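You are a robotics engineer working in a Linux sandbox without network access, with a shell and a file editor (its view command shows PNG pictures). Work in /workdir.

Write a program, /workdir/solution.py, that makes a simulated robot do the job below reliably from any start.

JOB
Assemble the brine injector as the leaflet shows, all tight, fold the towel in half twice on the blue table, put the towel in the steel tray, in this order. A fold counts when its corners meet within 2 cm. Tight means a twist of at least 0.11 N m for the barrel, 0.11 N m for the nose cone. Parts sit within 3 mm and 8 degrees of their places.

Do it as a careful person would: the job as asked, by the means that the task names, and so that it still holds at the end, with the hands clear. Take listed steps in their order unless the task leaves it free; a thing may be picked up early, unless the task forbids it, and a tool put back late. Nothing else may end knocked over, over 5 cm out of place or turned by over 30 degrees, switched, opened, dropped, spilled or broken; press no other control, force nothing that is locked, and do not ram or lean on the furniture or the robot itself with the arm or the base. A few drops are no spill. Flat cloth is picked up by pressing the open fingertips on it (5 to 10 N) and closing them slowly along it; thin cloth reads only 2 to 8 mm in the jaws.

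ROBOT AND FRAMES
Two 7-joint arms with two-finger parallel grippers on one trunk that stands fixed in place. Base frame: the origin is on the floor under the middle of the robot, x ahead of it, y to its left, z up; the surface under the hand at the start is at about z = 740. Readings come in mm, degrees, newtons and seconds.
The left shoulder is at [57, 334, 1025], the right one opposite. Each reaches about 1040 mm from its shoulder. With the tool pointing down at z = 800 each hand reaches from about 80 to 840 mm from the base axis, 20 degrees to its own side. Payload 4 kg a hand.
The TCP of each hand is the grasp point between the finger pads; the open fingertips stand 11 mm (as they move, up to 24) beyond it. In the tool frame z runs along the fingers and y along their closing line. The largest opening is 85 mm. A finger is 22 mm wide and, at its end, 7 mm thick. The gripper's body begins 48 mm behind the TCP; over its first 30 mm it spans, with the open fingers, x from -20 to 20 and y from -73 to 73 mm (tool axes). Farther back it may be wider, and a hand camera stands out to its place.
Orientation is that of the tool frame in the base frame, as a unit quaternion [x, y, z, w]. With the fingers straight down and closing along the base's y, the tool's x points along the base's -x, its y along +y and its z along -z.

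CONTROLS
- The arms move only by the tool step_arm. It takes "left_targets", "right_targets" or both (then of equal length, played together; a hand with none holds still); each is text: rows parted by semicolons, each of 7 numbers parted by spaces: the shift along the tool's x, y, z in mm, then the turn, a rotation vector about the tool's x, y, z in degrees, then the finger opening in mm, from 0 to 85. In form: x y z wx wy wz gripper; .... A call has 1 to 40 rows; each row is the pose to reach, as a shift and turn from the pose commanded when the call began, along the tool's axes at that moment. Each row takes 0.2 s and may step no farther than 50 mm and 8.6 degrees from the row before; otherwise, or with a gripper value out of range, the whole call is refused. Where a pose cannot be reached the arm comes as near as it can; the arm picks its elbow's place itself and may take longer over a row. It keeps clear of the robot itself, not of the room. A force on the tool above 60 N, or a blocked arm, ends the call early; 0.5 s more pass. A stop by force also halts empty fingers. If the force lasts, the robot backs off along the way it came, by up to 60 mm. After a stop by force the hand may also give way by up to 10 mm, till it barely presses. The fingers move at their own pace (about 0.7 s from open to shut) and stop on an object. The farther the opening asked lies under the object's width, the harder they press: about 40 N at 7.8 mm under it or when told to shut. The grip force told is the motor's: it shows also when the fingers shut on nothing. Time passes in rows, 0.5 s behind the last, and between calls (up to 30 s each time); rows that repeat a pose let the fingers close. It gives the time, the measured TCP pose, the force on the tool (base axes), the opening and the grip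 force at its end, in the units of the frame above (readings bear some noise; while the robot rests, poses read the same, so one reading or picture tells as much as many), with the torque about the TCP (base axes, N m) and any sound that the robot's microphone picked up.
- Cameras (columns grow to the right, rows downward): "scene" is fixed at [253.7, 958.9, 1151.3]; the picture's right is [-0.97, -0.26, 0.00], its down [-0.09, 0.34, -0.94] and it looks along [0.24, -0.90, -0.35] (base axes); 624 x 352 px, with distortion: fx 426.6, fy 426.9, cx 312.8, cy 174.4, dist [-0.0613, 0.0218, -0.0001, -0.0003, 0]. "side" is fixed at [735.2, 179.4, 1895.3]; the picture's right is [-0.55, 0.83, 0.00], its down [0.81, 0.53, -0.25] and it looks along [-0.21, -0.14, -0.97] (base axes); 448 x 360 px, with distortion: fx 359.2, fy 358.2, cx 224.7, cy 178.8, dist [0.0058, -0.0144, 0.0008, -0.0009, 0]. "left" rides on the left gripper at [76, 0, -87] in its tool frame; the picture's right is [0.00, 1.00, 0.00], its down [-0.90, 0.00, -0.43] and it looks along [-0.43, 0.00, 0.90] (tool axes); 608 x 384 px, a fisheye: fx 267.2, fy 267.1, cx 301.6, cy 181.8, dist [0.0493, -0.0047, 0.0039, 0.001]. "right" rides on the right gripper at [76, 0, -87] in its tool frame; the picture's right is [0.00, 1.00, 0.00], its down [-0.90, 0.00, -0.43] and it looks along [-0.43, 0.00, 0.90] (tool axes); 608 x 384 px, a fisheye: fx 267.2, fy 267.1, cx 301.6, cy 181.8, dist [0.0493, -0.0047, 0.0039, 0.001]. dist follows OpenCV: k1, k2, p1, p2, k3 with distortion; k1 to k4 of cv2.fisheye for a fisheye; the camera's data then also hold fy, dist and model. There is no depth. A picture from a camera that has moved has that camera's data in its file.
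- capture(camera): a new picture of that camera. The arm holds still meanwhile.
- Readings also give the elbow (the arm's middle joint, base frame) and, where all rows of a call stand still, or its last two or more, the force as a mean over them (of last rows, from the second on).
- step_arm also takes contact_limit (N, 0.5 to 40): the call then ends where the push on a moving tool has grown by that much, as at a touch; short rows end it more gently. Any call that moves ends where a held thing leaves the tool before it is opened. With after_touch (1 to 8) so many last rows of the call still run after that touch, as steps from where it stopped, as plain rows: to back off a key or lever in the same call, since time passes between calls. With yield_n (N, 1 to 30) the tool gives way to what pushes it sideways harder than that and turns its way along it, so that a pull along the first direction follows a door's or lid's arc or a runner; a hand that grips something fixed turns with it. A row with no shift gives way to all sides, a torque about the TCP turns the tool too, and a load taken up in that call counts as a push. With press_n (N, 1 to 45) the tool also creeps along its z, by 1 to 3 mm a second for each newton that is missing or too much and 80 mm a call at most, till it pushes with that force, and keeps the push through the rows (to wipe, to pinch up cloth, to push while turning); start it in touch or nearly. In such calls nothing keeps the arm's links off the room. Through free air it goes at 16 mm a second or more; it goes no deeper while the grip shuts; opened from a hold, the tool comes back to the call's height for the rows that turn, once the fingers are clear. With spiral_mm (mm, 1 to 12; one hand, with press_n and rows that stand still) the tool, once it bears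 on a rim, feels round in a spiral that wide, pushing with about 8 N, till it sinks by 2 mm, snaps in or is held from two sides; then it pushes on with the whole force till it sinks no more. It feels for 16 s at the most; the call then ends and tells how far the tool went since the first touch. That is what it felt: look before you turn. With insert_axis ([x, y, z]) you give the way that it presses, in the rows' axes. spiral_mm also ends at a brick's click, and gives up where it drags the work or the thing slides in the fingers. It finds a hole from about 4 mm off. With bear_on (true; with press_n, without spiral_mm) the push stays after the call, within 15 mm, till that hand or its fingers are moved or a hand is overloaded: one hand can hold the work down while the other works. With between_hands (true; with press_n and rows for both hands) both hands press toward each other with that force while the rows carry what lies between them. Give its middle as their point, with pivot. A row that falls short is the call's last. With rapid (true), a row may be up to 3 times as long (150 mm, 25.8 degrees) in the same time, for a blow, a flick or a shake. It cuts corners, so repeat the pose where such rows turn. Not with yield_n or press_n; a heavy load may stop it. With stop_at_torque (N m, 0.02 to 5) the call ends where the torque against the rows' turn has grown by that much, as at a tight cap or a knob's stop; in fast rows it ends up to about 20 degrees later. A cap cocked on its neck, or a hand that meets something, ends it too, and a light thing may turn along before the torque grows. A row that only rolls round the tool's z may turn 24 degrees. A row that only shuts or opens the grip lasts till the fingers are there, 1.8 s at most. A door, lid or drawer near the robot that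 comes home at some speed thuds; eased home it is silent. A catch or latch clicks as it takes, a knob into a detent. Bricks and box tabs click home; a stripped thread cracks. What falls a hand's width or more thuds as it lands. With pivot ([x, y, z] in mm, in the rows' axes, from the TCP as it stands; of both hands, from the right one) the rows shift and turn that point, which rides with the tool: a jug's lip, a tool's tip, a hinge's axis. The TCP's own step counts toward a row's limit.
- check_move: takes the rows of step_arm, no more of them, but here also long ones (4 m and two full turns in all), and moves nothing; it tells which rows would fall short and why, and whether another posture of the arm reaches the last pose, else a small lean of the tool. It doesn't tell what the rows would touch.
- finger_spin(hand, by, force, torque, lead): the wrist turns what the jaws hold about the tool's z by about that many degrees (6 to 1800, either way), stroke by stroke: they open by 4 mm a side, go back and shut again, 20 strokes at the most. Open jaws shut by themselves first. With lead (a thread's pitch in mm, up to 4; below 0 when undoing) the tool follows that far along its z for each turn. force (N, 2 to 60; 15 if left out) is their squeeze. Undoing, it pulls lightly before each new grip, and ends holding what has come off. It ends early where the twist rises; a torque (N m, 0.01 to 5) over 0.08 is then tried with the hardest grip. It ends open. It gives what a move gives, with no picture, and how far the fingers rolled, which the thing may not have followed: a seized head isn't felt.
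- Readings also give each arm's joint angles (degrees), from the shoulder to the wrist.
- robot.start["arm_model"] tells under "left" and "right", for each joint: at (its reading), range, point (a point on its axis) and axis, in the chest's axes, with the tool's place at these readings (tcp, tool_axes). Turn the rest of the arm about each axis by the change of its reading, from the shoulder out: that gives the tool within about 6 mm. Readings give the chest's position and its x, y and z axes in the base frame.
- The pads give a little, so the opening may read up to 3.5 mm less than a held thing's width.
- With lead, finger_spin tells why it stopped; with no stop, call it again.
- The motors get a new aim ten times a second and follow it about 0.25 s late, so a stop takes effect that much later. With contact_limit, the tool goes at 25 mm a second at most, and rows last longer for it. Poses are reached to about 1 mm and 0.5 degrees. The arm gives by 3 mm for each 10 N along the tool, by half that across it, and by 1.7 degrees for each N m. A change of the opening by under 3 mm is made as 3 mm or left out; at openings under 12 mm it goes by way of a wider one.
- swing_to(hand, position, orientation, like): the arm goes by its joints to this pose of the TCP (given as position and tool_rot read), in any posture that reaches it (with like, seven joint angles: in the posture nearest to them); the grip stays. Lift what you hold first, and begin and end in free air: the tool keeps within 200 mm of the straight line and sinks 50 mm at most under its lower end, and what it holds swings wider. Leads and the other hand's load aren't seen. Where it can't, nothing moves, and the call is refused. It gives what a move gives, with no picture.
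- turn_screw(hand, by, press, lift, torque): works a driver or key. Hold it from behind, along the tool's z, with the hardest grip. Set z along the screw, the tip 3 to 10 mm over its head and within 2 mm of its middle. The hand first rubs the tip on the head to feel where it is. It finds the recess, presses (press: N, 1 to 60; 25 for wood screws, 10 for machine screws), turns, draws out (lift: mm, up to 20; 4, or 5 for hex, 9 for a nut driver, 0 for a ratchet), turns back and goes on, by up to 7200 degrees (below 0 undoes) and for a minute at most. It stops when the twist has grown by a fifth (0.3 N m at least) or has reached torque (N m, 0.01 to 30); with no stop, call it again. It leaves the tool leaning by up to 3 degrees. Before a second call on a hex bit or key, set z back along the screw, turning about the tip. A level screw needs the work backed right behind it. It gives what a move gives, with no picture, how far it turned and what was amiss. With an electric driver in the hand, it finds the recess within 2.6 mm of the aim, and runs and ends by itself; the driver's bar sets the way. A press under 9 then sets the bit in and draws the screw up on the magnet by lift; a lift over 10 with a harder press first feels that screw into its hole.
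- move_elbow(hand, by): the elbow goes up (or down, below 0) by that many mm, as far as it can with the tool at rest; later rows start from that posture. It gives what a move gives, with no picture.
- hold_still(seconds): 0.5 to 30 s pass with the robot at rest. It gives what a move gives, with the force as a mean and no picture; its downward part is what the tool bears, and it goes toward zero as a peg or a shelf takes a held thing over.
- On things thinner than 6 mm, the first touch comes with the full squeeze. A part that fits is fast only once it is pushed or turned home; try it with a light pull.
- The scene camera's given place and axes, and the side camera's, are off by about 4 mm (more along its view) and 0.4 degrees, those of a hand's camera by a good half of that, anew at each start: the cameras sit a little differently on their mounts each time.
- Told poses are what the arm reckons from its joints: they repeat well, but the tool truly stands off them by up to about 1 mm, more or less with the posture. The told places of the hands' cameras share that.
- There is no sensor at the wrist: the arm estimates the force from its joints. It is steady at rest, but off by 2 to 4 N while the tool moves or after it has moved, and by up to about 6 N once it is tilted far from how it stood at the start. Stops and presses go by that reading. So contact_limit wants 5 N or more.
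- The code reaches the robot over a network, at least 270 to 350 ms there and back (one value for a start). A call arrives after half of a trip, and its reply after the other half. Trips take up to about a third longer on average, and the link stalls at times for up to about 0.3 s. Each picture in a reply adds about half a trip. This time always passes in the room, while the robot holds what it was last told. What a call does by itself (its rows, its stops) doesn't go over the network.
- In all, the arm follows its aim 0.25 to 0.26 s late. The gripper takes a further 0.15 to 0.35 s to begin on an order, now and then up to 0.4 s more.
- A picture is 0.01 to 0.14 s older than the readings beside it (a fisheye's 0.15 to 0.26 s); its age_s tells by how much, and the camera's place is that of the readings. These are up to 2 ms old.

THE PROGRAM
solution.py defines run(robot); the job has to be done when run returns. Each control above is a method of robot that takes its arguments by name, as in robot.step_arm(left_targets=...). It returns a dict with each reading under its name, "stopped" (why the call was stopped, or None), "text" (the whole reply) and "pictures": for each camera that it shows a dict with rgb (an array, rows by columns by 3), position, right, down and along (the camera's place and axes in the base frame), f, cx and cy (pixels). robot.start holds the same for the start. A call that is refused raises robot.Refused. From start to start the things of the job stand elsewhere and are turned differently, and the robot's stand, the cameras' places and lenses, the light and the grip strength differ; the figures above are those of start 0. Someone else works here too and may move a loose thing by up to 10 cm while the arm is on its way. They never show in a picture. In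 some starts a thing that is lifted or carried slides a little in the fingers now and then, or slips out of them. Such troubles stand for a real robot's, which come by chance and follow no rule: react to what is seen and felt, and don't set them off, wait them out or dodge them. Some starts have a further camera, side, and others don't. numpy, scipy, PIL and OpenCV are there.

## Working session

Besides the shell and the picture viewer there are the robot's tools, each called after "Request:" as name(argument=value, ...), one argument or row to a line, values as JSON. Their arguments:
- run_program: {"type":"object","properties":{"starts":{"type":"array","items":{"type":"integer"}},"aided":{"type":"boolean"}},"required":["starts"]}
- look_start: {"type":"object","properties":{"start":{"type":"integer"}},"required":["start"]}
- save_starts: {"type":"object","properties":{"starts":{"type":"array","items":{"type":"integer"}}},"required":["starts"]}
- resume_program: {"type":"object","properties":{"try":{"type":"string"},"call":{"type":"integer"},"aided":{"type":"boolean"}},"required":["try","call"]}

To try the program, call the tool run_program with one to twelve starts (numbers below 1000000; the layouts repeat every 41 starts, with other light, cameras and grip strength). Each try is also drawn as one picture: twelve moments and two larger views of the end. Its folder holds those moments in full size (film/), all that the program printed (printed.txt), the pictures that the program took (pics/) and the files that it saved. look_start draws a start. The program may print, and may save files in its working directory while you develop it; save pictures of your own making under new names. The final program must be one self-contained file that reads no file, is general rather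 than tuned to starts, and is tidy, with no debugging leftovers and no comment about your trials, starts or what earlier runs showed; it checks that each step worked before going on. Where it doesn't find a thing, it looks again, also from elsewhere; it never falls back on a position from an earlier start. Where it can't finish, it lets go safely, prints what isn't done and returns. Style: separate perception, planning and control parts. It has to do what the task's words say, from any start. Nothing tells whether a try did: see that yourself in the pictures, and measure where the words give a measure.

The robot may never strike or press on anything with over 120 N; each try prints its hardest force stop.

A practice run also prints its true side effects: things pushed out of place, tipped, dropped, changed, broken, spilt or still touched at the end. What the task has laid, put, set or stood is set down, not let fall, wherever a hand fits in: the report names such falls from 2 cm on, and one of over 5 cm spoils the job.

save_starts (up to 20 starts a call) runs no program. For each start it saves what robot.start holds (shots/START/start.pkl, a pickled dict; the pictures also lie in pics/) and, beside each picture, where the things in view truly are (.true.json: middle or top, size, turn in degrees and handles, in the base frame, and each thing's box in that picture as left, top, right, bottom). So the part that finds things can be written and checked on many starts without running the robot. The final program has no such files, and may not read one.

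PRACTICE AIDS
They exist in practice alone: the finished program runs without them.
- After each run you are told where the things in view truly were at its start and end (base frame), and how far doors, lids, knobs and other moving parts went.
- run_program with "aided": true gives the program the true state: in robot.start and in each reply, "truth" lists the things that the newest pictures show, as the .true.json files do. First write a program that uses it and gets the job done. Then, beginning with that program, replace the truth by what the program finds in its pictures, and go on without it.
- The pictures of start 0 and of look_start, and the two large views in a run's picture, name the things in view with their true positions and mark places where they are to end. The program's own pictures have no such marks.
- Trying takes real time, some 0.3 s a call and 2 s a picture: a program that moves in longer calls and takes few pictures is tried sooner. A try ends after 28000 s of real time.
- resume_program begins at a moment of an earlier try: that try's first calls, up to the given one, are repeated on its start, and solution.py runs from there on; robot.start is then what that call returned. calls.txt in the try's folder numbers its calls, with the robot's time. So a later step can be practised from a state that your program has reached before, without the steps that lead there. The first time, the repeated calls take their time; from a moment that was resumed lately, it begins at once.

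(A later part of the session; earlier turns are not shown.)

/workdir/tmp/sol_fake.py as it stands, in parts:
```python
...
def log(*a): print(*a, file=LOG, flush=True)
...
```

```bash
cd /workdir; cat src/h_plan3.py
```

```text
# ---------------------------------------------------------------------------
# Planning: how to handle the towel
# ---------------------------------------------------------------------------

ASIDE = 18.0  # of a nip from the cloth's edge, across the closing line
GLIDE = 0.28  # the slope on which the hanging cloth is brought down, so that its end trails from the first touch
WIDEST = 315.0  # how far apart two corners are pulled at most
HOVER = 3.0  # of the fingertips over the table, before they are pressed on to smooth the cloth
OVERLAP = 4.0  # a fold is made this far behind the middle, as its upper half creeps back when it is laid


@dataclasses.dataclass
class Pinch:
    """How the fingertips gather the cloth, and how they let it go."""

    sweep: float  # the opening from which they close
    press: float
    creep: float = 0.0  # how far the hand goes outward meanwhile; at half the sweep, one finger stands still
    smooths: bool = False  # they open bearing on the cloth, the inner one standing still, and so undo the pinch
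    lean: float = 0.0  # of the hand at the end
    pace: float = 6.0
    tug: float = 0.0  # they come down backwards, so that the hem falls outward, and then draw the cloth taut again by this much

    @property
    def taken_up(self):
        """How much cloth on each side of the middle gets between the fingers."""
        return self.sweep / 2 - 5

    @property
    def ahead(self):
        """How far the cloth will lie ahead of where it is let go."""
        return self.sweep + 8 if self.smooths else self.sweep / 2

    @property
    def stroke(self):
        """How far the hand goes outward while it lets go."""
        return self.smooths * self.sweep / 2 + self.tug


SHAKE, SPREAD = Pinch(42, 7), Pinch(42, 7, smooths=True, tug=32)
FOLDS, CARRY = (Pinch(42, 7), Pinch(80, 10, lean=20)), Pinch(80, 10, -40, smooths=True)


@dataclasses.dataclass
class Nip:
    """Where the fingertips hold the cloth. They close along the outward direction; the hand leans that way."""

    point: np.ndarray
    outward: np.ndarray
    lean: float = 0.0

    def tool(self, side, pitch):
        R = turn(np.cross(Z, self.outward), self.lean) @ down(bearing(self.outward) + 90 * side, pitch)
        return Pose(self.point - fingertip(0) * R[:, 2] + 11 * abs(math.sin(math.radians(pitch))) * Z, R)

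    def shifted(self, shift):
        return Nip(self.point + shift, self.outward)


def front_of(nips):
    return nips[0].outward if len(nips) == 1 else unit(np.cross(nips[1].point - nips[0].point, Z))


def abreast(middle, outward, span, lean=0.0, count=2):
    """Nips side by side, from the right to the left of the outward direction."""
    return [Nip(middle + k * span * np.cross(Z, outward), outward, lean) for k in ((-0.5, 0.5) if count == 2 else (0,))]


@dataclasses.dataclass
class Hang:
    """How the cloth hangs from its nips: their span, and its drop below them, give or take the doubt."""

    span: float
    drop: float
    doubt: float = 12.0
    slack: bool = False  # the span is a guess; the true one has to be felt
    neat: bool = True  # it hangs by a line of its weave, and so will lie flat

    @classmethod
    def by_corners(cls, span):
        return cls(span, float(np.interp(span, (150, 215, 275, WIDEST), (330, 305, 247, 245))), 22, neat=False)


@dataclasses.dataclass
class Handling:
    """Lifting the cloth by some nips till it hangs free, then drawing it out one way, and a little along the table, to an end."""

    nips: list
    pinch: Pinch
    hang: Hang
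    way: np.ndarray
    end: np.ndarray
    slip: float
    lean: float
    clearance: float
    cost: float = 0.0
    folded: tuple = ()  # if it makes a fold: the length of the spine, and the depth from there to the open edge

    def stages(self):
        """The nips over the cloth, on it, lifted, with it hanging, carried over, round the first touch, and at the end."""
        nips, way, (span, drop, doubt, slack, _) = self.nips, self.way, dataclasses.astuple(self.hang)
        outward, middle, gap = front_of(nips), np.mean([nip.point for nip in nips], axis=0), norm(nips[0].point - nips[-1].point)
        touch, glide = self.end - (drop + self.slip) * way + drop * Z, way / GLIDE - Z
        top, early = touch - doubt * glide, min(max(drop - 190, 0) / 220, 0.5)
        hanging = middle + early * (top - middle) * [1, 1, 0] + ((1 - early / 4) * drop + self.clearance) * Z
        later = [(top + max(self.clearance - doubt, 1) * Z, self.lean), (top, self.lean), (touch + (doubt + 8) * glide, self.lean)]
        if self.pinch.smooths:
            later += [(self.end - self.pinch.tug / 3 * way + 28 * Z, 0), (self.end - self.pinch.tug * way + HOVER * Z, 0)]
        else:
            later += [(self.end + 10 * Z, self.pinch.lean)]
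        return [[nip.shifted(70 * Z + unit(nip.point - middle) * max(90 - gap / 2, 0)) for nip in nips], nips,
                [nip.shifted(40 * Z + self.pinch.creep * nip.outward) for nip in nips],
                abreast(hanging, turn(Z, early * wrap(bearing(way) - bearing(outward))) @ outward,
                        np.clip(gap - 15, 140, 215) if slack else span, 0, len(nips)),
                *(abreast(point, way, span, lean, len(nips)) for point, lean in later)]


@dataclasses.dataclass
class Course:
    """One hand's share in handling the cloth: a pose for each stage, and one drawn back."""

    arm: Arm
    stance: tuple
    poses: list
    way: list  # the same in shorter steps, each with its joint angles and the room that the arm takes up
    joints: np.ndarray
    cost: float
    bulk: np.ndarray


def courses_for(planner, arm, nips, pinch, counts):
    """The ways in which one arm can take these nips, stage by stage."""
    courses, rise = [], level_under(nips[1].point, planner.things) - TABLE_Z
    nips = [nips[0], nips[1].shifted((rise + 6 * (rise > 0)) * Z), *nips[2:]]
    for side, pitch in itertools.product((1, -1), (0, 14, -14, 26)):
        poses = [nip.tool(side, pitch) for nip in nips]
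        poses.append(poses[-1].shifted(pinch.stroke * nips[-1].outward) @ Pose(-55 * Z))
        way = [poses[0], *through(poses, counts)]
        joints, strain = planner.posture(arm, way)
        if joints is None:
            continue
        parts = (pinch.sweep, way[:counts[0] + 1]), (20, way[counts[0]:]), (max(pinch.smooths * pinch.sweep, 32), way[-1:])
        balls = [placed_at(hand_balls(width), part) for width, part in parts]
        room = min(gaps(b, planner.obstacles("table", "towel"), 25).min() for b in balls)
        if room > 5:
            cost = strain + abs(pitch) / 14 + 4 * shortfall(room, 25) + np.abs(joints[0] - arm.joints).max() / 150
            courses.append(Course(arm, (side, pitch), poses, way, joints, cost, arm.bulk(way, joints, 20)))
    return courses


def share_out(planner, stages, pinch, bound=np.inf):
    """The cheapest way, if below the bound, for the arms to take the nips through these stages: its cost, and a course for each nip."""
    hands, best = list(zip(*stages)), None
    counts = [*paces([[nip.tool(1, 0) for nip in nips] for nips in hands], 60, 20), 1]
    for arms in itertools.permutations(planner.arms, len(hands)):
        for courses in itertools.product(*(courses_for(planner, *pair, pinch, counts) for pair in zip(arms, hands))):
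            cost = sum(course.cost for course in courses)
            if cost < bound and len(courses) == 2:
                room = apart(courses[0].bulk, courses[1].bulk).min()
                cost += 4 * shortfall(room, 45) if room > 20 else np.inf
            if cost < bound:
                best, bound = courses, cost
    return bound, best


def plan_handling(planner, options):
    """The cheapest of these handlings that the arms can do, and its courses."""
    best, least, patience, pickups = (None, None), np.inf, 10, {}
    for option in sorted(options, key=lambda option: option.cost):
        if id(option.nips) not in pickups:
            pickups[id(option.nips)] = share_out(planner, option.stages()[:3], option.pinch)[0]
        if option.cost >= least - 2 or not patience:
            break
        if option.cost + pickups[id(option.nips)] < least:
            patience -= least < np.inf
            cost, courses = share_out(planner, option.stages(), option.pinch, least - option.cost)
            if courses:
                best, least = (option, courses), option.cost + cost
    return best


class Floor:
    """How unwelcome the towel is at each spot of the table's front part: lying there, swept along, or with the hands at it."""

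    STEP = 6.0
    WEIGHTS = {"stand": (0, 7, 0, 20), "leaflet": (1, 1.5, 16, 22), "tray": (4, 0.6, 2, 12), "board": (1, 1, 1, 20)}  # and a margin

    def __init__(self, things):
        self.table, self.stand = things["table top"].pose, things["stand"].pose.p
        self.spots = np.stack(np.meshgrid(*(np.arange(*ends, self.STEP) for ends in ((-540, 300), (-600, 500))), [0], indexing="ij"), -1)[:, :, 0]
        self.brink = shortfall(np.maximum(self.inland(self.table @ self.spots) + 10, 0), 25)
        self.layers = np.multiply.outer((0, 0.2, 1), self.brink)
        for name, (*weights, margin) in self.WEIGHTS.items():
            corners = self.table.inverse() @ (things[name].pose @ things[name].shape.vertices) - self.spots[0, 0]
            free = cv2.fillConvexPoly(np.ones(self.brink.shape, np.uint8), cv2.convexHull(np.int32(corners[:, 1::-1] / self.STEP + 0.5)), 0)
            self.layers += np.multiply.outer(weights, shortfall(self.STEP * cv2.distanceTransform(free, cv2.DIST_L2, 5), margin))
        self.home = np.zeros(3)
        self.place = functools.cache(self.place)
        self.home = self.place(0, 300, 360, 0, 1, 0)[0]

    def inland(self, points):
        """How far behind the table's near edge some points are."""
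        return (self.table.inverse() @ points)[..., 0] + TABLE_TOP.vertices[:, 0].max()

    def place(self, yaw, length, width, slip, care, pull=1.0):
        """The middle of the best place for a rectangle that is drawn this way, the last of it along the table, and its cost."""
        offsets = lattice(*[np.arange(-60, 61) * self.STEP] * 2, [0]) @ self.table.R.T
        along, across = offsets @ heading(yaw), np.abs(offsets @ heading(yaw + 90)) < width / 2
        lying, swept, ahead = (across & (along < length / 2) & (along > length / 2 - depth) for depth in (length, length + slip, 40))
        layers = (self.layers[0] + care * self.brink, *self.layers[1:])
        cost = sum(cv2.filter2D(layer, -1, np.float64(weights.reshape(121, 121)), borderType=cv2.BORDER_REPLICATE)
                   for layer, weights in zip(layers, (lying, swept, ahead))) * self.STEP ** 2 / 2500
        spots = self.table @ self.spots
        cost += pull * (np.linalg.norm(spots - self.home, axis=-1) / 100) ** 2
        cost += (np.maximum(spots[..., 0] + offsets[swept, 0].max() - 700, 0) / 50) ** 2
        cost += (np.maximum(220 - spots[..., 0] - offsets[swept, 0].min(), 0) / 30) ** 2
        cost[(self.spots[..., 0] > -80) | (np.abs(self.spots[..., 1]) > 200)] = np.inf
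        best = np.unravel_index(cost.argmin(), cost.shape)
        return spots[best].copy(), float(cost[best])


def layings(floor, nips, pinch, hang, width, cost, folded=()):
    """Options for laying the cloth out anew on the table, with the outward side of the nips ahead."""
    options, length = [], 10 * round((hang.drop + pinch.ahead) / 10)
    for way, (extra, care, stint) in itertools.product(map(heading, range(0, 360, 30)), ((35, 6, 0), (10, 6, 1.5), (10, 0.7, 8))):
        slip = (hang.doubt + 8) * (1 / GLIDE - 1) + extra
        middle, crowding = floor.place(bearing(way), length, width, slip + hang.doubt, care)
        end = middle + way * (hang.drop - pinch.ahead) / 2
        tail = end - hang.drop * way
        crowding += 0 if folded else (max(-170 - tail[1], 0) * abs(way[1]) + max(tail[0] - 640, 0)) / 12  # out of one arm's reach
        for lean in (0, 30, 55)[:2 + (hang.drop > 300)]:
            option = Handling(nips, pinch, hang, way, end, slip, lean, 20 if hang.drop > 380 else 35, 0, folded)
            track = np.array([[nip.point for nip in stage] for stage in option.stages()[1:]])
            nearness = shortfall(np.linalg.norm((np.linspace(track[:-1], track[1:], 5) - floor.stand)[..., :2], axis=-1).min() - 55, 55)
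            overboard = shortfall(max(floor.inland(track[3:].mean(1)).min() + 20, 0), 110) * (2 if len(nips) > 1 else 40)
            askew = abs(way[0] * way[1]) * (8 if len(nips) > 1 and hang.drop > 200 else 2)
            option.cost = cost + crowding + askew + (angle_between(front_of(nips), way) + lean) / 60 + 10 * nearness + overboard + stint
            options.append(option)
    return options


def turned_round(nips):
    return [Nip(nip.point, -nip.outward) for nip in nips[::-1]]


def nips_on(weave, axis, across, ends):
    """Nips at the two ends of a line along an axis of the weave; their outward side is that of the higher places."""
    frames = [weave.frame(np.roll((along, across), axis)) for along in ends]
    nips = [Nip(vec(*frame[0, :2], TABLE_Z), unit(frame[2 - axis])) for frame in frames]
    return nips if np.cross(nips[1].point - nips[0].point, Z) @ nips[0].outward > 0 else nips[::-1]


def held_before(nip, last):
    return any(norm((nip.point - other.point)[:2]) < 60 for other in last)


def stretchings(floor, outline, last, toll):
    """Options for lifting the towel by a long line of its weave: at best a hem, and the one that trailed last.

    Mostly it is turned over, which leaves the held edge on top; a short hem falls open from there in the first fold."""
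    lines = []
    for weave, axis, end in itertools.product(outline.weaves, (0, 1), (0, 1)):
        size, hem_at = TOWEL if len(weave.cells) > 20 else np.roll(vec(*TOWEL[::-1]), axis), end * weave.last[1 - axis]
        doubled = outline.area < 0.6 * TOWEL.prod() and weave.last[axis] > 6 and weave.last[1 - axis] < 4
        for across, first, final in weave.strips(axis):
            inside, missing = abs(across - hem_at) - 0.5, STRIPES[axis] - 1 - (final - first)
            if final - first < 4 or inside >= weave.last[1 - axis] / 2:
                continue
            hem = min(weave.hems[1 - axis, end] * STRIPES[axis] / (final - first), 1) if inside <= doubled else 0
            fault = outline.fault(weave, np.roll(lattice((first - 0.5, final + 0.5), [hem_at + end - 0.5]), axis, 1))
            inset = (SPREAD.sweep / 2 + 7) / CELL[1 - axis]
            nips = nips_on(weave, axis, across + (2 * end - 1) * (1 - inset), (first + 0.08, final - 0.08))
            nips = nips if end else turned_round(nips)
            span = max(norm(nips[0].point - nips[1].point), (final - first - 0.18) * size[axis] / STRIPES[axis]) + 1
            drop = math.hypot(size[1 - axis] - (inside + inset) * CELL.min() - SPREAD.taken_up, ASIDE + missing * CELL[axis])
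            leading = 1 + (nips[0].outward @ last[0].outward if last else 0)
            doubt = leading * (1 if weave.last[1 - axis] == STRIPES[1 - axis] - 1 else 6) + 20 * (1 - hem) + min(fault, 20) / 3
            cost = toll + 4.5 * missing + 6 * (final - first < 5) + (3 + 3 * doubled) * abs(inside - doubled) + doubt - 6 * axis
            lines.append((cost, axis == missing == 0, nips, Hang(span, min(drop, 400), 18), TOWEL[axis] + 10))
    idle = 25 if outline.area > 0.9 * TOWEL.prod() else 10
    return [option for cost, lengthwise, nips, *rest in sorted(lines, key=lambda line: line[0])[:4]
            for option in layings(floor, nips, SPREAD, *rest, cost + 10 * (not lengthwise))
            + layings(floor, turned_round(nips), SHAKE, *rest, cost + idle * lengthwise)]


def nips_at_corner(trust, point, ways):
    """Where to take a corner. One that lies flat is pinched along its weave, as it would only shear on the bias."""
    point, inward = vec(*point[:2], TABLE_Z), unit(ways.sum(0))
    if trust < 0.6:
        return [Nip(point + 45 * inward, -inward)]
    normals = np.cross(Z, ways * [[1], [-1]])
    return [Nip(point + max(21 + 45 * ways[0] @ ways[1], 8) * hem + 31 * normal, -normal) for hem, normal in zip(ways, normals)]


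def shakings_out(floor, outline, last, toll):
    """Options for lifting the towel by two of its corners, or else by one.

    A corner may also lie hidden where the towel was held last, and at the point farthest from there."""
    found = outline.corners()[:5]
    found.append((0.55, *outline.farthest_from([nip.point for nip in last] or [found[0][1] if found else floor.home])))
    corners = [(corner[0], nip) for corner in found for nip in nips_at_corner(*corner)]
    options = [option for trust, nip in sorted(corners, key=lambda corner: -corner[0])[:4]
               for option in layings(floor, [nip], SHAKE, Hang(0, 390, 20, neat=False), 250,
                                     toll + 56 - 14 * trust + 6 * held_before(nip, last))]
    corners += [(0.65, nip) for nip in last if outline.value("cloth", nip.point[None, None]) > 0.5]
    pairs = []
    for (first_trust, first), (second_trust, second) in itertools.permutations(corners, 2):
        gap, front = norm(first.point - second.point), front_of([first, second])
        if 100 < gap < 430 and not (held_before(first, last) and held_before(second, last)):
            nips = [Nip(nip.point, nip.outward * (1 if nip.outward @ front > 0 else -1)) for nip in (first, second)]
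            cost = 71 - 27 * (first_trust + second_trust) + np.clip(gap - 210, 0, 70) / 12 - 4 * (nips[0].outward + nips[1].outward) @ front
            pairs.append((cost, nips))
    slack = dataclasses.replace(Hang.by_corners(215), slack=True)
    return options + [option for cost, nips in sorted(pairs, key=lambda pair: pair[0])[:8]
                      for option in layings(floor, nips, SHAKE, slack, 350, toll + cost)]


def halving(floor, nips, pinch, spine, depth, cost):
    """Options for folding the cloth along the line through two nips, by lifting it there and laying it down doubled."""
    return layings(floor, nips, pinch, Hang(norm(nips[0].point - nips[1].point), depth - pinch.taken_up), spine + 20, cost, (spine, depth))


def first_folds(floor, outline, drawn):
    """Options for the first fold, if the towel lies open. Its middle is found by counting stripes from a short hem.

    The hem by which it was last drawn may be turned in. That half has to go on top, where it can be checked afterwards."""
    options = []
    for weave, sense in itertools.product(outline.weaves[:1], (1, -1)):
        (length, width), start = weave.last, weave.last[0] * (sense < 0)
        trailed = sense * unit(weave.frame(weave.last / 2)[1]) @ drawn > 0.9
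        if width == STRIPES[1] - 1 and length >= STRIPES[0] - 1 - 2 * trailed:
            sides, rows = vec(-0.5, width + 0.5), np.abs(weave.cells[:, 0] - start)
            near, far = (outline.fault(weave, lattice(start + sense * vec(*places), sides)) for places in ((-0.5, 2, 4), (5, 6, 7)))
            cost = (5 * max(near - 6, 0) + 1.5 * max(far - 7, 0) + 8 * max(7 - length, 0) - 25
                    + 4 * max(5 * width - (rows < 5).sum() - 1, 0) + 2 * (2 * width - (np.abs(rows - 6) < 1).sum()) * (length > 6))
            nips = nips_on(weave, 1, start + sense * ((STRIPES[0] - 1) / 2 + OVERLAP / CELL[0]), sides + vec(ASIDE, -ASIDE) / CELL[1])
            options += halving(floor, turned_round(nips) if sense > 0 else nips, FOLDS[0], TOWEL[1], TOWEL[0] / 2, cost)
    return options


def nips_by_spine(outline, spine, span=0.0):
    """Nips behind that edge of the folded towel which faces this way, and how the cloth would hang from them."""
    pose, depth, _ = outline.rectangle(spine)
    middle = pose @ ((depth / 2 - CARRY.ahead + CARRY.sweep / 2) * X)
    return abreast(middle, pose.R[:, 0], span, 0, 1 + (span > 0)), Hang(span, depth - CARRY.ahead, 15)


def second_folds(floor, outline, spine, sizes):
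    """Options for the second fold, halfway between the pairs of corners; the last resort is to lay the towel elsewhere by its spine."""
    pose, (length, width) = outline.rectangle(spine)[0], sizes
    right, left = pose @ np.pad(outline.open_ends(pose).mean(0), ((0, 0), (0, 1)))
    across = unit(left - right)
    middle = (right + left) / 2 + np.cross(across, Z) * norm(pose.p - (right + left) / 2)
    nips, hang = nips_by_spine(outline, spine, length - 2 * ASIDE)
    return layings(floor, nips, CARRY, hang, length + 20, 25) + [option for outward in (across, -across) for option in halving(
        floor, abreast(middle - OVERLAP * outward, outward, width - 2 * ASIDE), FOLDS[1], width, length / 2, 0)]


def stowings(tray, outline, spine, side):
    """Options for drawing the folded towel into the tray by the spine of its last fold, at best with room left round its corners."""
    nips, hang = nips_by_spine(outline, spine)
    ways = [(sign * tray.pose.R[:, axis], 15 * side * axis, 12 * (1 - axis)) for axis in (0, 1) for sign in (1, -1)]
    return [Handling(nips, CARRY, hang, way, tray.pose.p + aside * np.cross(way, Z) + 9 * Z, 50, 0, 75,
                     cost + angle_between(nips[0].outward, way) / 60) for way, aside, cost in ways]
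```

```bash
cd /workdir; cat src/g_towel.py
```

```text
# ---------------------------------------------------------------------------
# Perception: the towel
# ---------------------------------------------------------------------------

TOWEL, STRIPES = vec(350, 290), np.array([9, 8])
CELL = TOWEL / STRIPES
FRINGE = 3.0  # by which the outline in a picture is wider than the cloth


def squares_of(crossings, red_at):
    """The squares of the check, as indices of four crossings anticlockwise."""
    links = {i: [] for i in range(len(crossings))}
    for i, j in spatial.cKDTree(crossings).query_pairs(49):
        if norm(crossings[i] - crossings[j]) > 24 and red_at(np.linspace(crossings[i], crossings[j], 9)[None]).min() > 0.45:
            links[i].append(j)
            links[j].append(i)
    squares = []
    for a, near in links.items():
        for b, d in itertools.permutations(near, 2):
            for c in set(links[b]) & set(links[d]) - {a}:
                p, q, r, s = crossings[[a, b, c, d]]
                if np.cross(q - p, s - p)[2] > 0.8 * norm(q - p) * norm(s - p) and norm(p + r - q - s) < 9:
                    squares.append((a, b, c, d))
    return squares


def patches_of(squares):
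    """Group squares that share sides. Each patch gives its crossings' indices, and its squares, by complex place."""
    beside, patches = {square[:2]: square for square in squares}, []
    while beside:
        a, b = next(iter(beside))
        nodes, cells, sides = {0j: a, 1 + 0j: b}, set(), [(0j, 1 + 0j)]
        for p, q in sides:
            square = beside.pop((nodes[p], nodes[q]), ())
            places = (p, q, q + 1j * (q - p), p + 1j * (q - p))
            if square and all(nodes[place] == i if place in nodes else i not in nodes.values() for place, i in zip(places, square)):
                nodes.update(zip(places, square))
                cells.add(sum(places) / 4)
                for k in range(4):
                    beside.pop((square[k - 1], square[k]), None)
                    sides.append((places[k], places[k - 1]))
        patches.append((nodes, cells))
    return sorted(patches, key=lambda patch: -len(patch[1]))


class Weave:
    """A patch of the towel that lies open. Places count stripes from the patch's first, along the towel's length and width."""

    def __init__(self, outline, crossings, nodes, cells):
        self.points = crossings[list(nodes.values())]
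        places, cells = (np.array([(z.real, z.imag) for z in group]) for group in (nodes, cells))
        self.places, self.cells = places - places.min(0), cells - places.min(0)
        pitches = [np.percentile([norm(crossings[nodes[z + step]] - crossings[i]) for z, i in nodes.items() if z + step in nodes], 65)
                   for step in (1, 1j)]
        if np.argmax(pitches + 99 * (self.places.max(0) >= STRIPES[1])):
            self.places, self.cells = self.places[:, ::-1], self.cells[:, ::-1]
        self.last = self.places.max(0)
        self.hems = np.array([[self.hem_share(outline, axis, end) for end in (0, 1)] for axis in (0, 1)])

    def frame(self, place):
        """Rows: the point at a place, and the steps from there to the next stripes."""
        offsets = self.places - place
        weights = np.exp(-0.5 * (offsets ** 2).sum(1, keepdims=True) / 0.8) + 1e-3
        return np.linalg.lstsq(weights * np.pad(offsets, ((0, 0), (1, 0)), constant_values=1), weights * self.points, rcond=None)[0]

    def hem_share(self, outline, axis, end):
        """Along how much of its whole length the first or last stripe has the cloth's edge half a square beyond it."""
        frames = np.array([self.frame(place) for place in self.places[self.places[:, axis] == end * self.last[axis]]])
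        probes = frames[:, None, 0] + (2 * end - 1) * vec(0.28, 0.72, 1.0)[:, None] * frames[:, None, 1 + axis]
        cloth = outline.value("cloth", probes) > 0.5
        return np.where(outline.in_view(probes)[:, 1], ~cloth[:, 1:].any(1), 0.75)[cloth[:, 0]].sum() / STRIPES[1 - axis]

    def strips(self, axis):
        """Each row of squares that runs along an axis, as its place across and its first and last stripe."""
        rows = [self.cells[self.cells[:, 1 - axis] == across, axis] for across in np.arange(0.5, self.last[1 - axis])]
        return [(across + 0.5, row.min() - 0.5, row.max() + 0.5) for across, row in enumerate(rows)]


class Outline:
    """The towel in one view, laid on the table's plane: its edge, run through anticlockwise, and its open patches."""

    STEP = 1.5

    def __init__(self, view, things, centre, reach=330.0):
        self.view, self.level = view, TABLE_Z + 2
        self.points, self.weaves, self.area = np.zeros((0, 3)), [], 0.0
        grid = np.stack(np.meshgrid(*[np.arange(-reach, reach, self.STEP)] * 2, [0], indexing="ij"), -1)[:, :, 0]
        grid += vec(*centre[:2], self.level)
        others = [body for name, body in things.items() if name not in ("table", "table top", "towel", "tray")]
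        self.open = np.float32(view.without(*others).open_to_view & ~view.silhouette(others, 1))
        self.top = things["table top"]
        stripes, white = self.value("stripe", grid), self.value("white", grid)
        before_tray = sample(np.float32(view.silhouette([things["tray"]], 5)), view.project(grid)) > 0
        cloth = np.where(before_tray, cv2.morphologyEx(stripes, cv2.MORPH_CLOSE, disc(18)),
                         cv2.GaussianBlur(self.value("cloth", grid), (0, 0), 1.0)) > 0.5
        cloth = cv2.morphologyEx(np.uint8(cloth & self.in_view(grid)), cv2.MORPH_OPEN, disc(2))
        count, labels = cv2.connectedComponents(cloth)
        striped = ndimage.sum(np.minimum(*(cv2.blur(layer, (17, 17)) for layer in (stripes, white))), labels, range(count))
        if count < 2 or striped[1:].max() < 150:
            return
        towel = labels == 1 + striped[1:].argmax()
        contour = max(cv2.findContours(np.uint8(towel), cv2.RETR_EXTERNAL, cv2.CHAIN_APPROX_NONE)[0], key=len)
        self.area = cv2.contourArea(contour) * self.STEP ** 2
        self.trace(grid[contour[:, 0, 1], contour[:, 0, 0]])
        blurred = cv2.GaussianBlur(stripes, (0, 0), 3.2)
        crossings = grid[ndimage.binary_dilation(towel, disc(3)) & (blurred == ndimage.maximum_filter(blurred, 11)) & (blurred > 0.45)]
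        patches = patches_of(squares_of(crossings, functools.partial(self.value, "stripe")))
        self.weaves = [Weave(self, crossings, *patch) for patch in patches[:3]]

    def value(self, colour, points):
        return sample(self.view.likeness(colour), self.view.project(points))

    def in_view(self, points):
        on_top = (np.abs(self.top.pose.inverse() @ points) < TABLE_TOP.vertices.max(0) - [5, 5, -99]).all(-1)
        return on_top & (sample(self.open, self.view.project(points)) > 0.9)

    def trace(self, ring):
        """Lay evenly spaced points on the edge of the cloth."""
        ring = ring[::-1] if np.cross(ring, np.roll(ring, -1, 0))[:, 2].sum() < 0 else ring
        for settle in (True, False):
            ring = ndimage.gaussian_filter1d(ring, 1.5, axis=0, mode="wrap")
            run = np.append(0, np.cumsum(np.linalg.norm(np.roll(ring, -1, 0) - ring, axis=1)))
            ring = np.stack([np.interp(np.arange(0, run[-1], self.STEP), run, np.append(k, k[0])) for k in ring.T], 1)
            self.normals = np.cross(units(ndimage.gaussian_filter1d(ring, 3, axis=0, order=1, mode="wrap")), Z)
            if settle:
                inside = self.value("cloth", ring[:, None] + self.normals[:, None] * np.linspace(-3.5, 3.5, 15)[:, None])
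                ring = ring + self.normals * (7.5 * inside.mean(1) - 3.75)[:, None]
        self.points = ring
        self.free = self.in_view(ring[:, None] + 7 * self.normals[:, None])[:, 0]

    def corners(self):
        """Bends of the edge that may be the towel's own corners, best first: (the chance of that, point, the ways of its two sides)."""
        local, found = lattice(*[np.arange(4.0, 38, 2)] * 2), []
        patterns = np.exp(-0.5 * (np.abs(local - lattice(*[(17, 20, 23)] * 2)[:, None]).min(-1) / 4.5) ** 2)
        patterns = units(patterns - patterns.mean(1, keepdims=True))
        for i in np.flatnonzero(self.free)[::2]:
            sides = self.points[(i + np.outer((1, -1), range(4, 22))) % len(self.points)]
            ways, (first, second) = units(sides[:, 9:].mean(1) - sides[:, :9].mean(1)), sides.mean(1)
            if np.cross(*ways)[2] > 0.7:
                vertex = first + ways[0] * np.cross(second - first, ways[1])[2] / np.cross(*ways)[2]
                red = self.value("stripe", (vertex + local @ ways)[None])[0]
                likeness = (patterns @ unit(red - red.mean())).max() - norm(vertex - self.points[i]) / 40
                found.append((np.interp(likeness, (-1, 0.5, 0.65, 0.85, 1), (0, 0.2, 0.68, 0.96, 1)), self.points[i], ways))
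        found.sort(key=lambda corner: -corner[0])
        return [corner for k, corner in enumerate(found) if all(norm(corner[1] - better[1]) > 25 for better in found[:k])]

    def farthest_from(self, points):
        """The point of the edge that is farthest from all of these, and the ways of the edge from there."""
        i = spatial.distance.cdist(self.points, points).min(1).argmax()
        return self.points[i], units(self.points.take((i + 25, i - 25), 0, mode="wrap") - self.points[i])

    def fault(self, weave, places):
        """How far, at worst, the edge is from some places of a weave."""
        return spatial.distance.cdist([weave.frame(place)[0] for place in places], self.points).min(1).max()

    def rectangle(self, way):
        """The rectangle that fits best: its pose, with x as near to this way as may be, its depth that way and its width."""
        yaw = np.angle(((self.normals[self.free] @ (1, 1j, 0)) ** 4).sum(), deg=True) / 4
        yaw = bearing(way) + wrap(yaw - bearing(way), 90)
        ways = np.array([heading(yaw + 90 * i) for i in range(4)])
        reaches = np.array([np.median(self.points[np.argsort(self.normals @ way)[-len(self.points) // 7:]] @ way) for way in ways])
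        return on_table(*((reaches[:2] - reaches[2:]) / 2 @ ways[:2])[:2], yaw), *reaches[:2] + reaches[2:]

    def tip(self, pose, side):
        """How far a folded towel reaches at the left (1) or right (-1) end of its open edge, in its rectangle's frame."""
        ring = (pose.inverse() @ self.points)[:, :2] * (-1, side)
        distances = np.linalg.norm(ring - np.percentile(ring, 85, axis=0), axis=1)
        return (np.percentile(ring[distances < distances.min() + 30], 90, axis=0) - FRINGE) * (-1, side)

    def open_ends(self, pose):
        """The right and left end of that edge: of the outline, and of the top layer."""
        weave, tips = self.weaves[0], np.array([self.tip(pose, side) for side in (-1, 1)])
        tops = (pose.inverse() @ [weave.frame(place)[0] for place in lattice(*((-0.5, last + 0.5) for last in weave.last))])[:, :2]
        return np.array([tips, tops[spatial.distance.cdist(tips, tops).argmin(1)]])

    def fold_gap(self, way, spine, depth):
        """How far apart the corners are of a towel that was folded to these sizes, with its spine lying this way.

        Layers that don't match make the outline too large at the open edge, or stand out from under the top one."""
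        pose, deep, wide = self.rectangle(way)
        if not self.weaves or abs(deep - depth) > 40 or abs(wide - spine) > 40:
            return np.inf
        tips, tops = self.open_ends(pose)
        uncovered = np.linalg.norm(tops - tips, axis=1)
        return max(math.hypot(np.ptp(tips[:, 1]) - spine, 2 * (deep / 2 - FRINGE - tips[:, 0].min() - depth)),
                   uncovered.max() if spine > 200 else uncovered.min())

    def share_in(self, tray):
        return (np.abs(tray.pose.inverse() @ self.points) < TRAY.vertices.max(0) + 3).all(1).mean()

    def body(self, height):
        (x, y), sizes, yaw = cv2.minAreaRect(np.float32(self.points[:, :2]))
        return Body(Shape(Box(vec(*sizes, 0) / -2, vec(*sizes, 2 * height) / 2)), on_table(x, y, yaw))

    def likeness_near(self, point, view):
        """How well a later view agrees with this one round a point (1 at best), or None where it shows too little."""
        spots = vec(*point[:2], self.level) + lattice(*[np.arange(-51, 52, 3.0)] * 2, [0])[None]
        seen = self.in_view(spots) & (sample(np.float32(view.open_to_view), view.project(spots)) > 0.9)
        if seen.sum() < 150:
            return None

        def pattern(view, spots):
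            layers = np.array([sample(view.likeness(colour), view.project(spots))[seen] for colour in ("stripe", "cloth")])
            return unit((layers - layers.mean(1, keepdims=True)).ravel())

        before = pattern(self.view, spots)
        return max(before @ pattern(view, spots + shift) for shift in lattice(*[(-6, -3, 0, 3, 6)] * 2, [0]))
```

```bash
cd /workdir; cat > tmp/cy.py <<'E'
import re,ast,sys,numpy as np,collections
rows=collections.defaultdict(list)
for s in (40,81,38,79):
    cur={}
    for l in open(f'runs/019_start{s}/log.txt'):
        if 'CY ' not in l: continue
        l=l[l.index('CY '):]
        if l.startswith('CY start'): cur={'start':np.array(ast.literal_eval(l[l.index('[['):]))}
        elif l.startswith('CY variant'): cur['v']=ast.literal_eval(l[11:l.index(')')+1])
        elif l.startswith('CY shut'): cur['shut']=np.array(ast.literal_eval(l[l.index('[['):]))
        elif l.startswith('CY lifted'):
            cur['ok']='True' in l; cur['w']=ast.literal_eval(l[l.index('['):l.index(']')+1]); cur['lift']=np.array(ast.literal_eval(l[l.index('[['):]))
            d=lambda a:a[:,0].sum()/2
            v=cur['v']
            rows[v].append((s,d(cur['start']),d(cur['shut'])-2*v[2]-d(cur['start']),d(cur['lift'])-2*v[2]-d(cur['start']),cur['ok'],cur['w']))
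for v,r in rows.items():
    print(v)
    for x in r: print('   ',x)
    a=np.array([x[3] for x in r if x[4]]); print('  mean %.1f sd %.1f n %d'%(a.mean(),a.std(),len(a)))
E
python tmp/cy.py; for s in 28 0 16 6 23 29; do echo "== $s"; grep -E "CY |PRINT fold" runs/019_start$s/log.txt | cut -c1-220; done
```

```text
(80, 10, 0.0, False, 20, 6.0, 0.0)
    (40, np.float64(5.0), np.float64(8.5), np.float64(-1.5), True, [4.8, 4.0])
    (40, np.float64(6.0), np.float64(7.0), np.float64(7.0), True, [4.3, 10.0])
    (40, np.float64(1.5), np.float64(2.5), np.float64(5.5), True, [10.0, 6.0])
    (40, np.float64(5.0), np.float64(-3.5), np.float64(1.0), True, [6.0, 7.6])
    (81, np.float64(5.0), np.float64(-2.5), np.float64(-7.5), True, [4.0, 5.9])
    (81, np.float64(7.0), np.float64(5.0), np.float64(-3.5), True, [4.0, 4.3])
    (81, np.float64(8.0), np.float64(8.5), np.float64(5.5), False, [2.0, 1.6])
    (81, np.float64(5.0), np.float64(11.5), np.float64(-7.5), True, [4.3, 5.6])
    (38, np.float64(5.5), np.float64(-5.5), np.float64(8.0), True, [4.0, 3.2])
    (38, np.float64(4.5), np.float64(10.5), np.float64(12.5), True, [3.6, 4.0])
    (79, np.float64(5.5), np.float64(-0.5), np.float64(0.5), True, [3.6, 5.6])
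    (79, np.float64(-1.5), np.float64(6.0), np.float64(12.5), False, [2.8, 7.6])
    (79, np.float64(5.5), np.float64(-10.0), np.float64(-5.0), False, [1.6, 4.4])
  mean 1.4 sd 6.4 n 10
(66, 10, 0.0, False, 20, 6.0, 0.0)
    (40, np.float64(2.5), np.float64(0.5), np.float64(-2.5), True, [4.0, 3.6])
    (40, np.float64(10.5), np.float64(8.0), np.float64(14.5), True, [4.8, 5.2])
    (40, np.float64(7.5), np.float64(-4.0), np.float64(2.5), True, [6.5, 6.5])
    (81, np.float64(9.0), np.float64(11.5), np.float64(1.0), False, [2.9, 1.6])
    (38, np.float64(12.5), np.float64(4.0), np.float64(8.5), True, [3.6, 3.6])
    (79, np.float64(1.5), np.float64(-2.0), np.float64(0.5), True, [3.2, 5.6])
    (79, np.float64(3.0), np.float64(-1.0), np.float64(-1.5), False, [2.4, 4.0])
  mean 4.7 sd 6.1 n 5
(80, 6, 0.0, False, 20, 6.0, 0.0)
    (40, np.float64(9.0), np.float64(-0.5), np.float64(-4.0), True, [10.0, 8.4])
    (40, np.float64(-2.0), np.float64(5.5), np.float64(13.0), True, [6.0, 5.5])
    (40, np.float64(8.0), np.float64(4.0), np.float64(1.0), True, [7.2, 8.4])
    (81, np.float64(7.0), np.float64(3.5), np.float64(2.0), True, [4.0, 5.6])
    (79, np.float64(-1.0), np.float64(-0.5), np.float64(2.5), True, [5.6, 4.8])
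    (79, np.float64(5.5), np.float64(-4.0), np.float64(6.5), False, [1.6, 6.8])
  mean 2.9 sd 5.6 n 5
(80, 10, 40, False, 20, 6.0, 0.0)
    (40, np.float64(2.0), np.float64(-4.0), np.float64(2.0), True, [6.5, 5.2])
    (40, np.float64(12.0), np.float64(2.0), np.float64(-4.5), True, [10.0, 4.8])
    (81, np.float64(7.5), np.float64(-1.0), np.float64(2.0), True, [4.9, 7.2])
    (38, np.float64(7.5), np.float64(-14.5), np.float64(7.0), True, [7.6, 3.6])
    (79, np.float64(0.5), np.float64(-8.0), np.float64(8.5), True, [3.2, 5.6])
    (79, np.float64(1.5), np.float64(2.0), np.float64(13.0), False, [0.0, 4.0])
  mean 3.0 sd 4.6 n 5
(80, 10, 0.0, False, 20, 13, 0.0)
    (40, np.float64(8.5), np.float64(1.5), np.float64(-2.5), True, [10.3, 4.3])
    (40, np.float64(1.0), np.float64(7.0), np.float64(-6.5), True, [10.3, 4.0])
    (40, np.float64(3.0), np.float64(3.0), np.float64(10.5), True, [6.5, 7.6])
    (81, np.float64(-1.0), np.float64(8.5), np.float64(3.5), True, [4.9, 4.9])
    (79, np.float64(1.0), np.float64(-3.0), np.float64(7.0), True, [3.2, 5.6])
    (79, np.float64(8.5), np.float64(-6.0), np.float64(-4.0), False, [2.0, 6.0])
  mean 2.4 sd 6.2 n 5
(80, 10, 0.0, False, 20, 3, 0.0)
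    (40, np.float64(1.0), np.float64(10.0), np.float64(4.5), True, [9.6, 5.2])
    (40, np.float64(4.5), np.float64(4.5), np.float64(4.0), True, [4.3, 5.2])
    (81, np.float64(-0.5), np.float64(8.0), np.float64(5.5), True, [4.0, 6.5])
    (81, np.float64(7.0), np.float64(2.0), np.float64(4.0), False, [7.2, 2.3])
    (38, np.float64(3.5), np.float64(3.5), np.float64(5.5), True, [9.2, 3.6])
    (79, np.float64(11.0), np.float64(-1.5), np.float64(3.0), True, [3.2, 4.4])
    (79, np.float64(3.5), np.float64(-5.5), np.float64(-3.0), False, [1.6, 3.2])
  mean 4.5 sd 0.9 n 5
== 28
PRINT fold 1  seen True true 2 in 0.00
CY start t=1184 [[-144, -87, 4], [-142, -88, 1], [152, -90, 1], [151, -89, 3]]
CY variant (80, 10, 0.0, False, 20, 6.0, 0.0) [('left', (1, 0)), ('right', (1, -14))]
CY shut [[-110, -89, 4], [-110, -88, 2], [125, -94, 1], [115, -97, 2]]
CY lifted True [3.4, 5.3] [[-89, -91, 5], [-89, -91, 2], [123, -81, 1], [112, -86, 2]]
PRINT fold 2  seen False true 42 in 0.00
== 0
PRINT fold 1  seen True true 6 in 0.00
CY start t=1169 [[155, -82, 1], [152, -84, 1], [-146, -85, 2], [-140, -86, 1]]
CY variant (80, 10, 0.0, False, 20, 6.0, 0.0) [('left', (1, 0)), ('right', (-1, 14))]
CY shut [[118, -83, 1], [111, -86, 2], [-111, -86, 2], [-107, -86, 1]]
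CY lifted True [5.2, 6.4] [[121, -72, 1], [113, -75, 2], [-92, -91, 2], [-89, -91, 1]]
PRINT fold 2  seen False true 28 in 0.00
== 16
PRINT fold 1  seen True true 5 in 0.00
CY start t=1156 [[156, 86, 3], [152, 88, 3], [-144, 86, 2], [-142, 81, 1]]
CY variant (80, 10, 0.0, False, 20, 6.0, 0.0) [('left', (1, 14)), ('right', (-1, 0))]
CY shut [[120, 92, 4], [115, 94, 3], [-110, 88, 3], [-110, 84, 2]]
CY lifted True [10.3, 10.0] [[122, 77, 4], [117, 80, 3], [-94, 89, 4], [-94, 84, 2]]
PRINT fold 2  seen False true 120 in 0.00
PRINT fold 1  seen True true 23 in 0.00
CY start t=1469 [[151, 85, 8], [135, 69, 1], [-146, 79, 3], [-129, 82, 1]]
CY variant (80, 10, 0.0, False, 20, 6.0, 0.0) [('right', (1, 14)), ('left', (-1, 0))]
CY shut [[117, 85, 8], [101, 70, 1], [-103, 90, 3], [-87, 92, 1]]
CY lifted True [4.0, 4.8] [[105, 89, 8], [91, 73, 1], [-97, 83, 3], [-81, 86, 2]]
== 6
PRINT fold 1  seen True true 19 in 0.00
CY start t=1231 [[-143, -81, 14], [-144, -78, 2], [151, -88, 1], [136, -76, 13]]
CY variant (80, 10, 0.0, False, 20, 6.0, 0.0) [('left', (1, 0)), ('right', (-1, 14))]
CY shut [[-108, -81, 13], [-110, -79, 1], [118, -89, 1], [100, -77, 13]]
CY lifted True [3.8, 3.5] [[-87, -83, 14], [-89, -82, 2], [118, -77, 1], [101, -66, 13]]
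PRINT fold 2  seen False true 34 in 0.00
== 23
== 29
PRINT fold 1  seen False true 37 in 0.00
```

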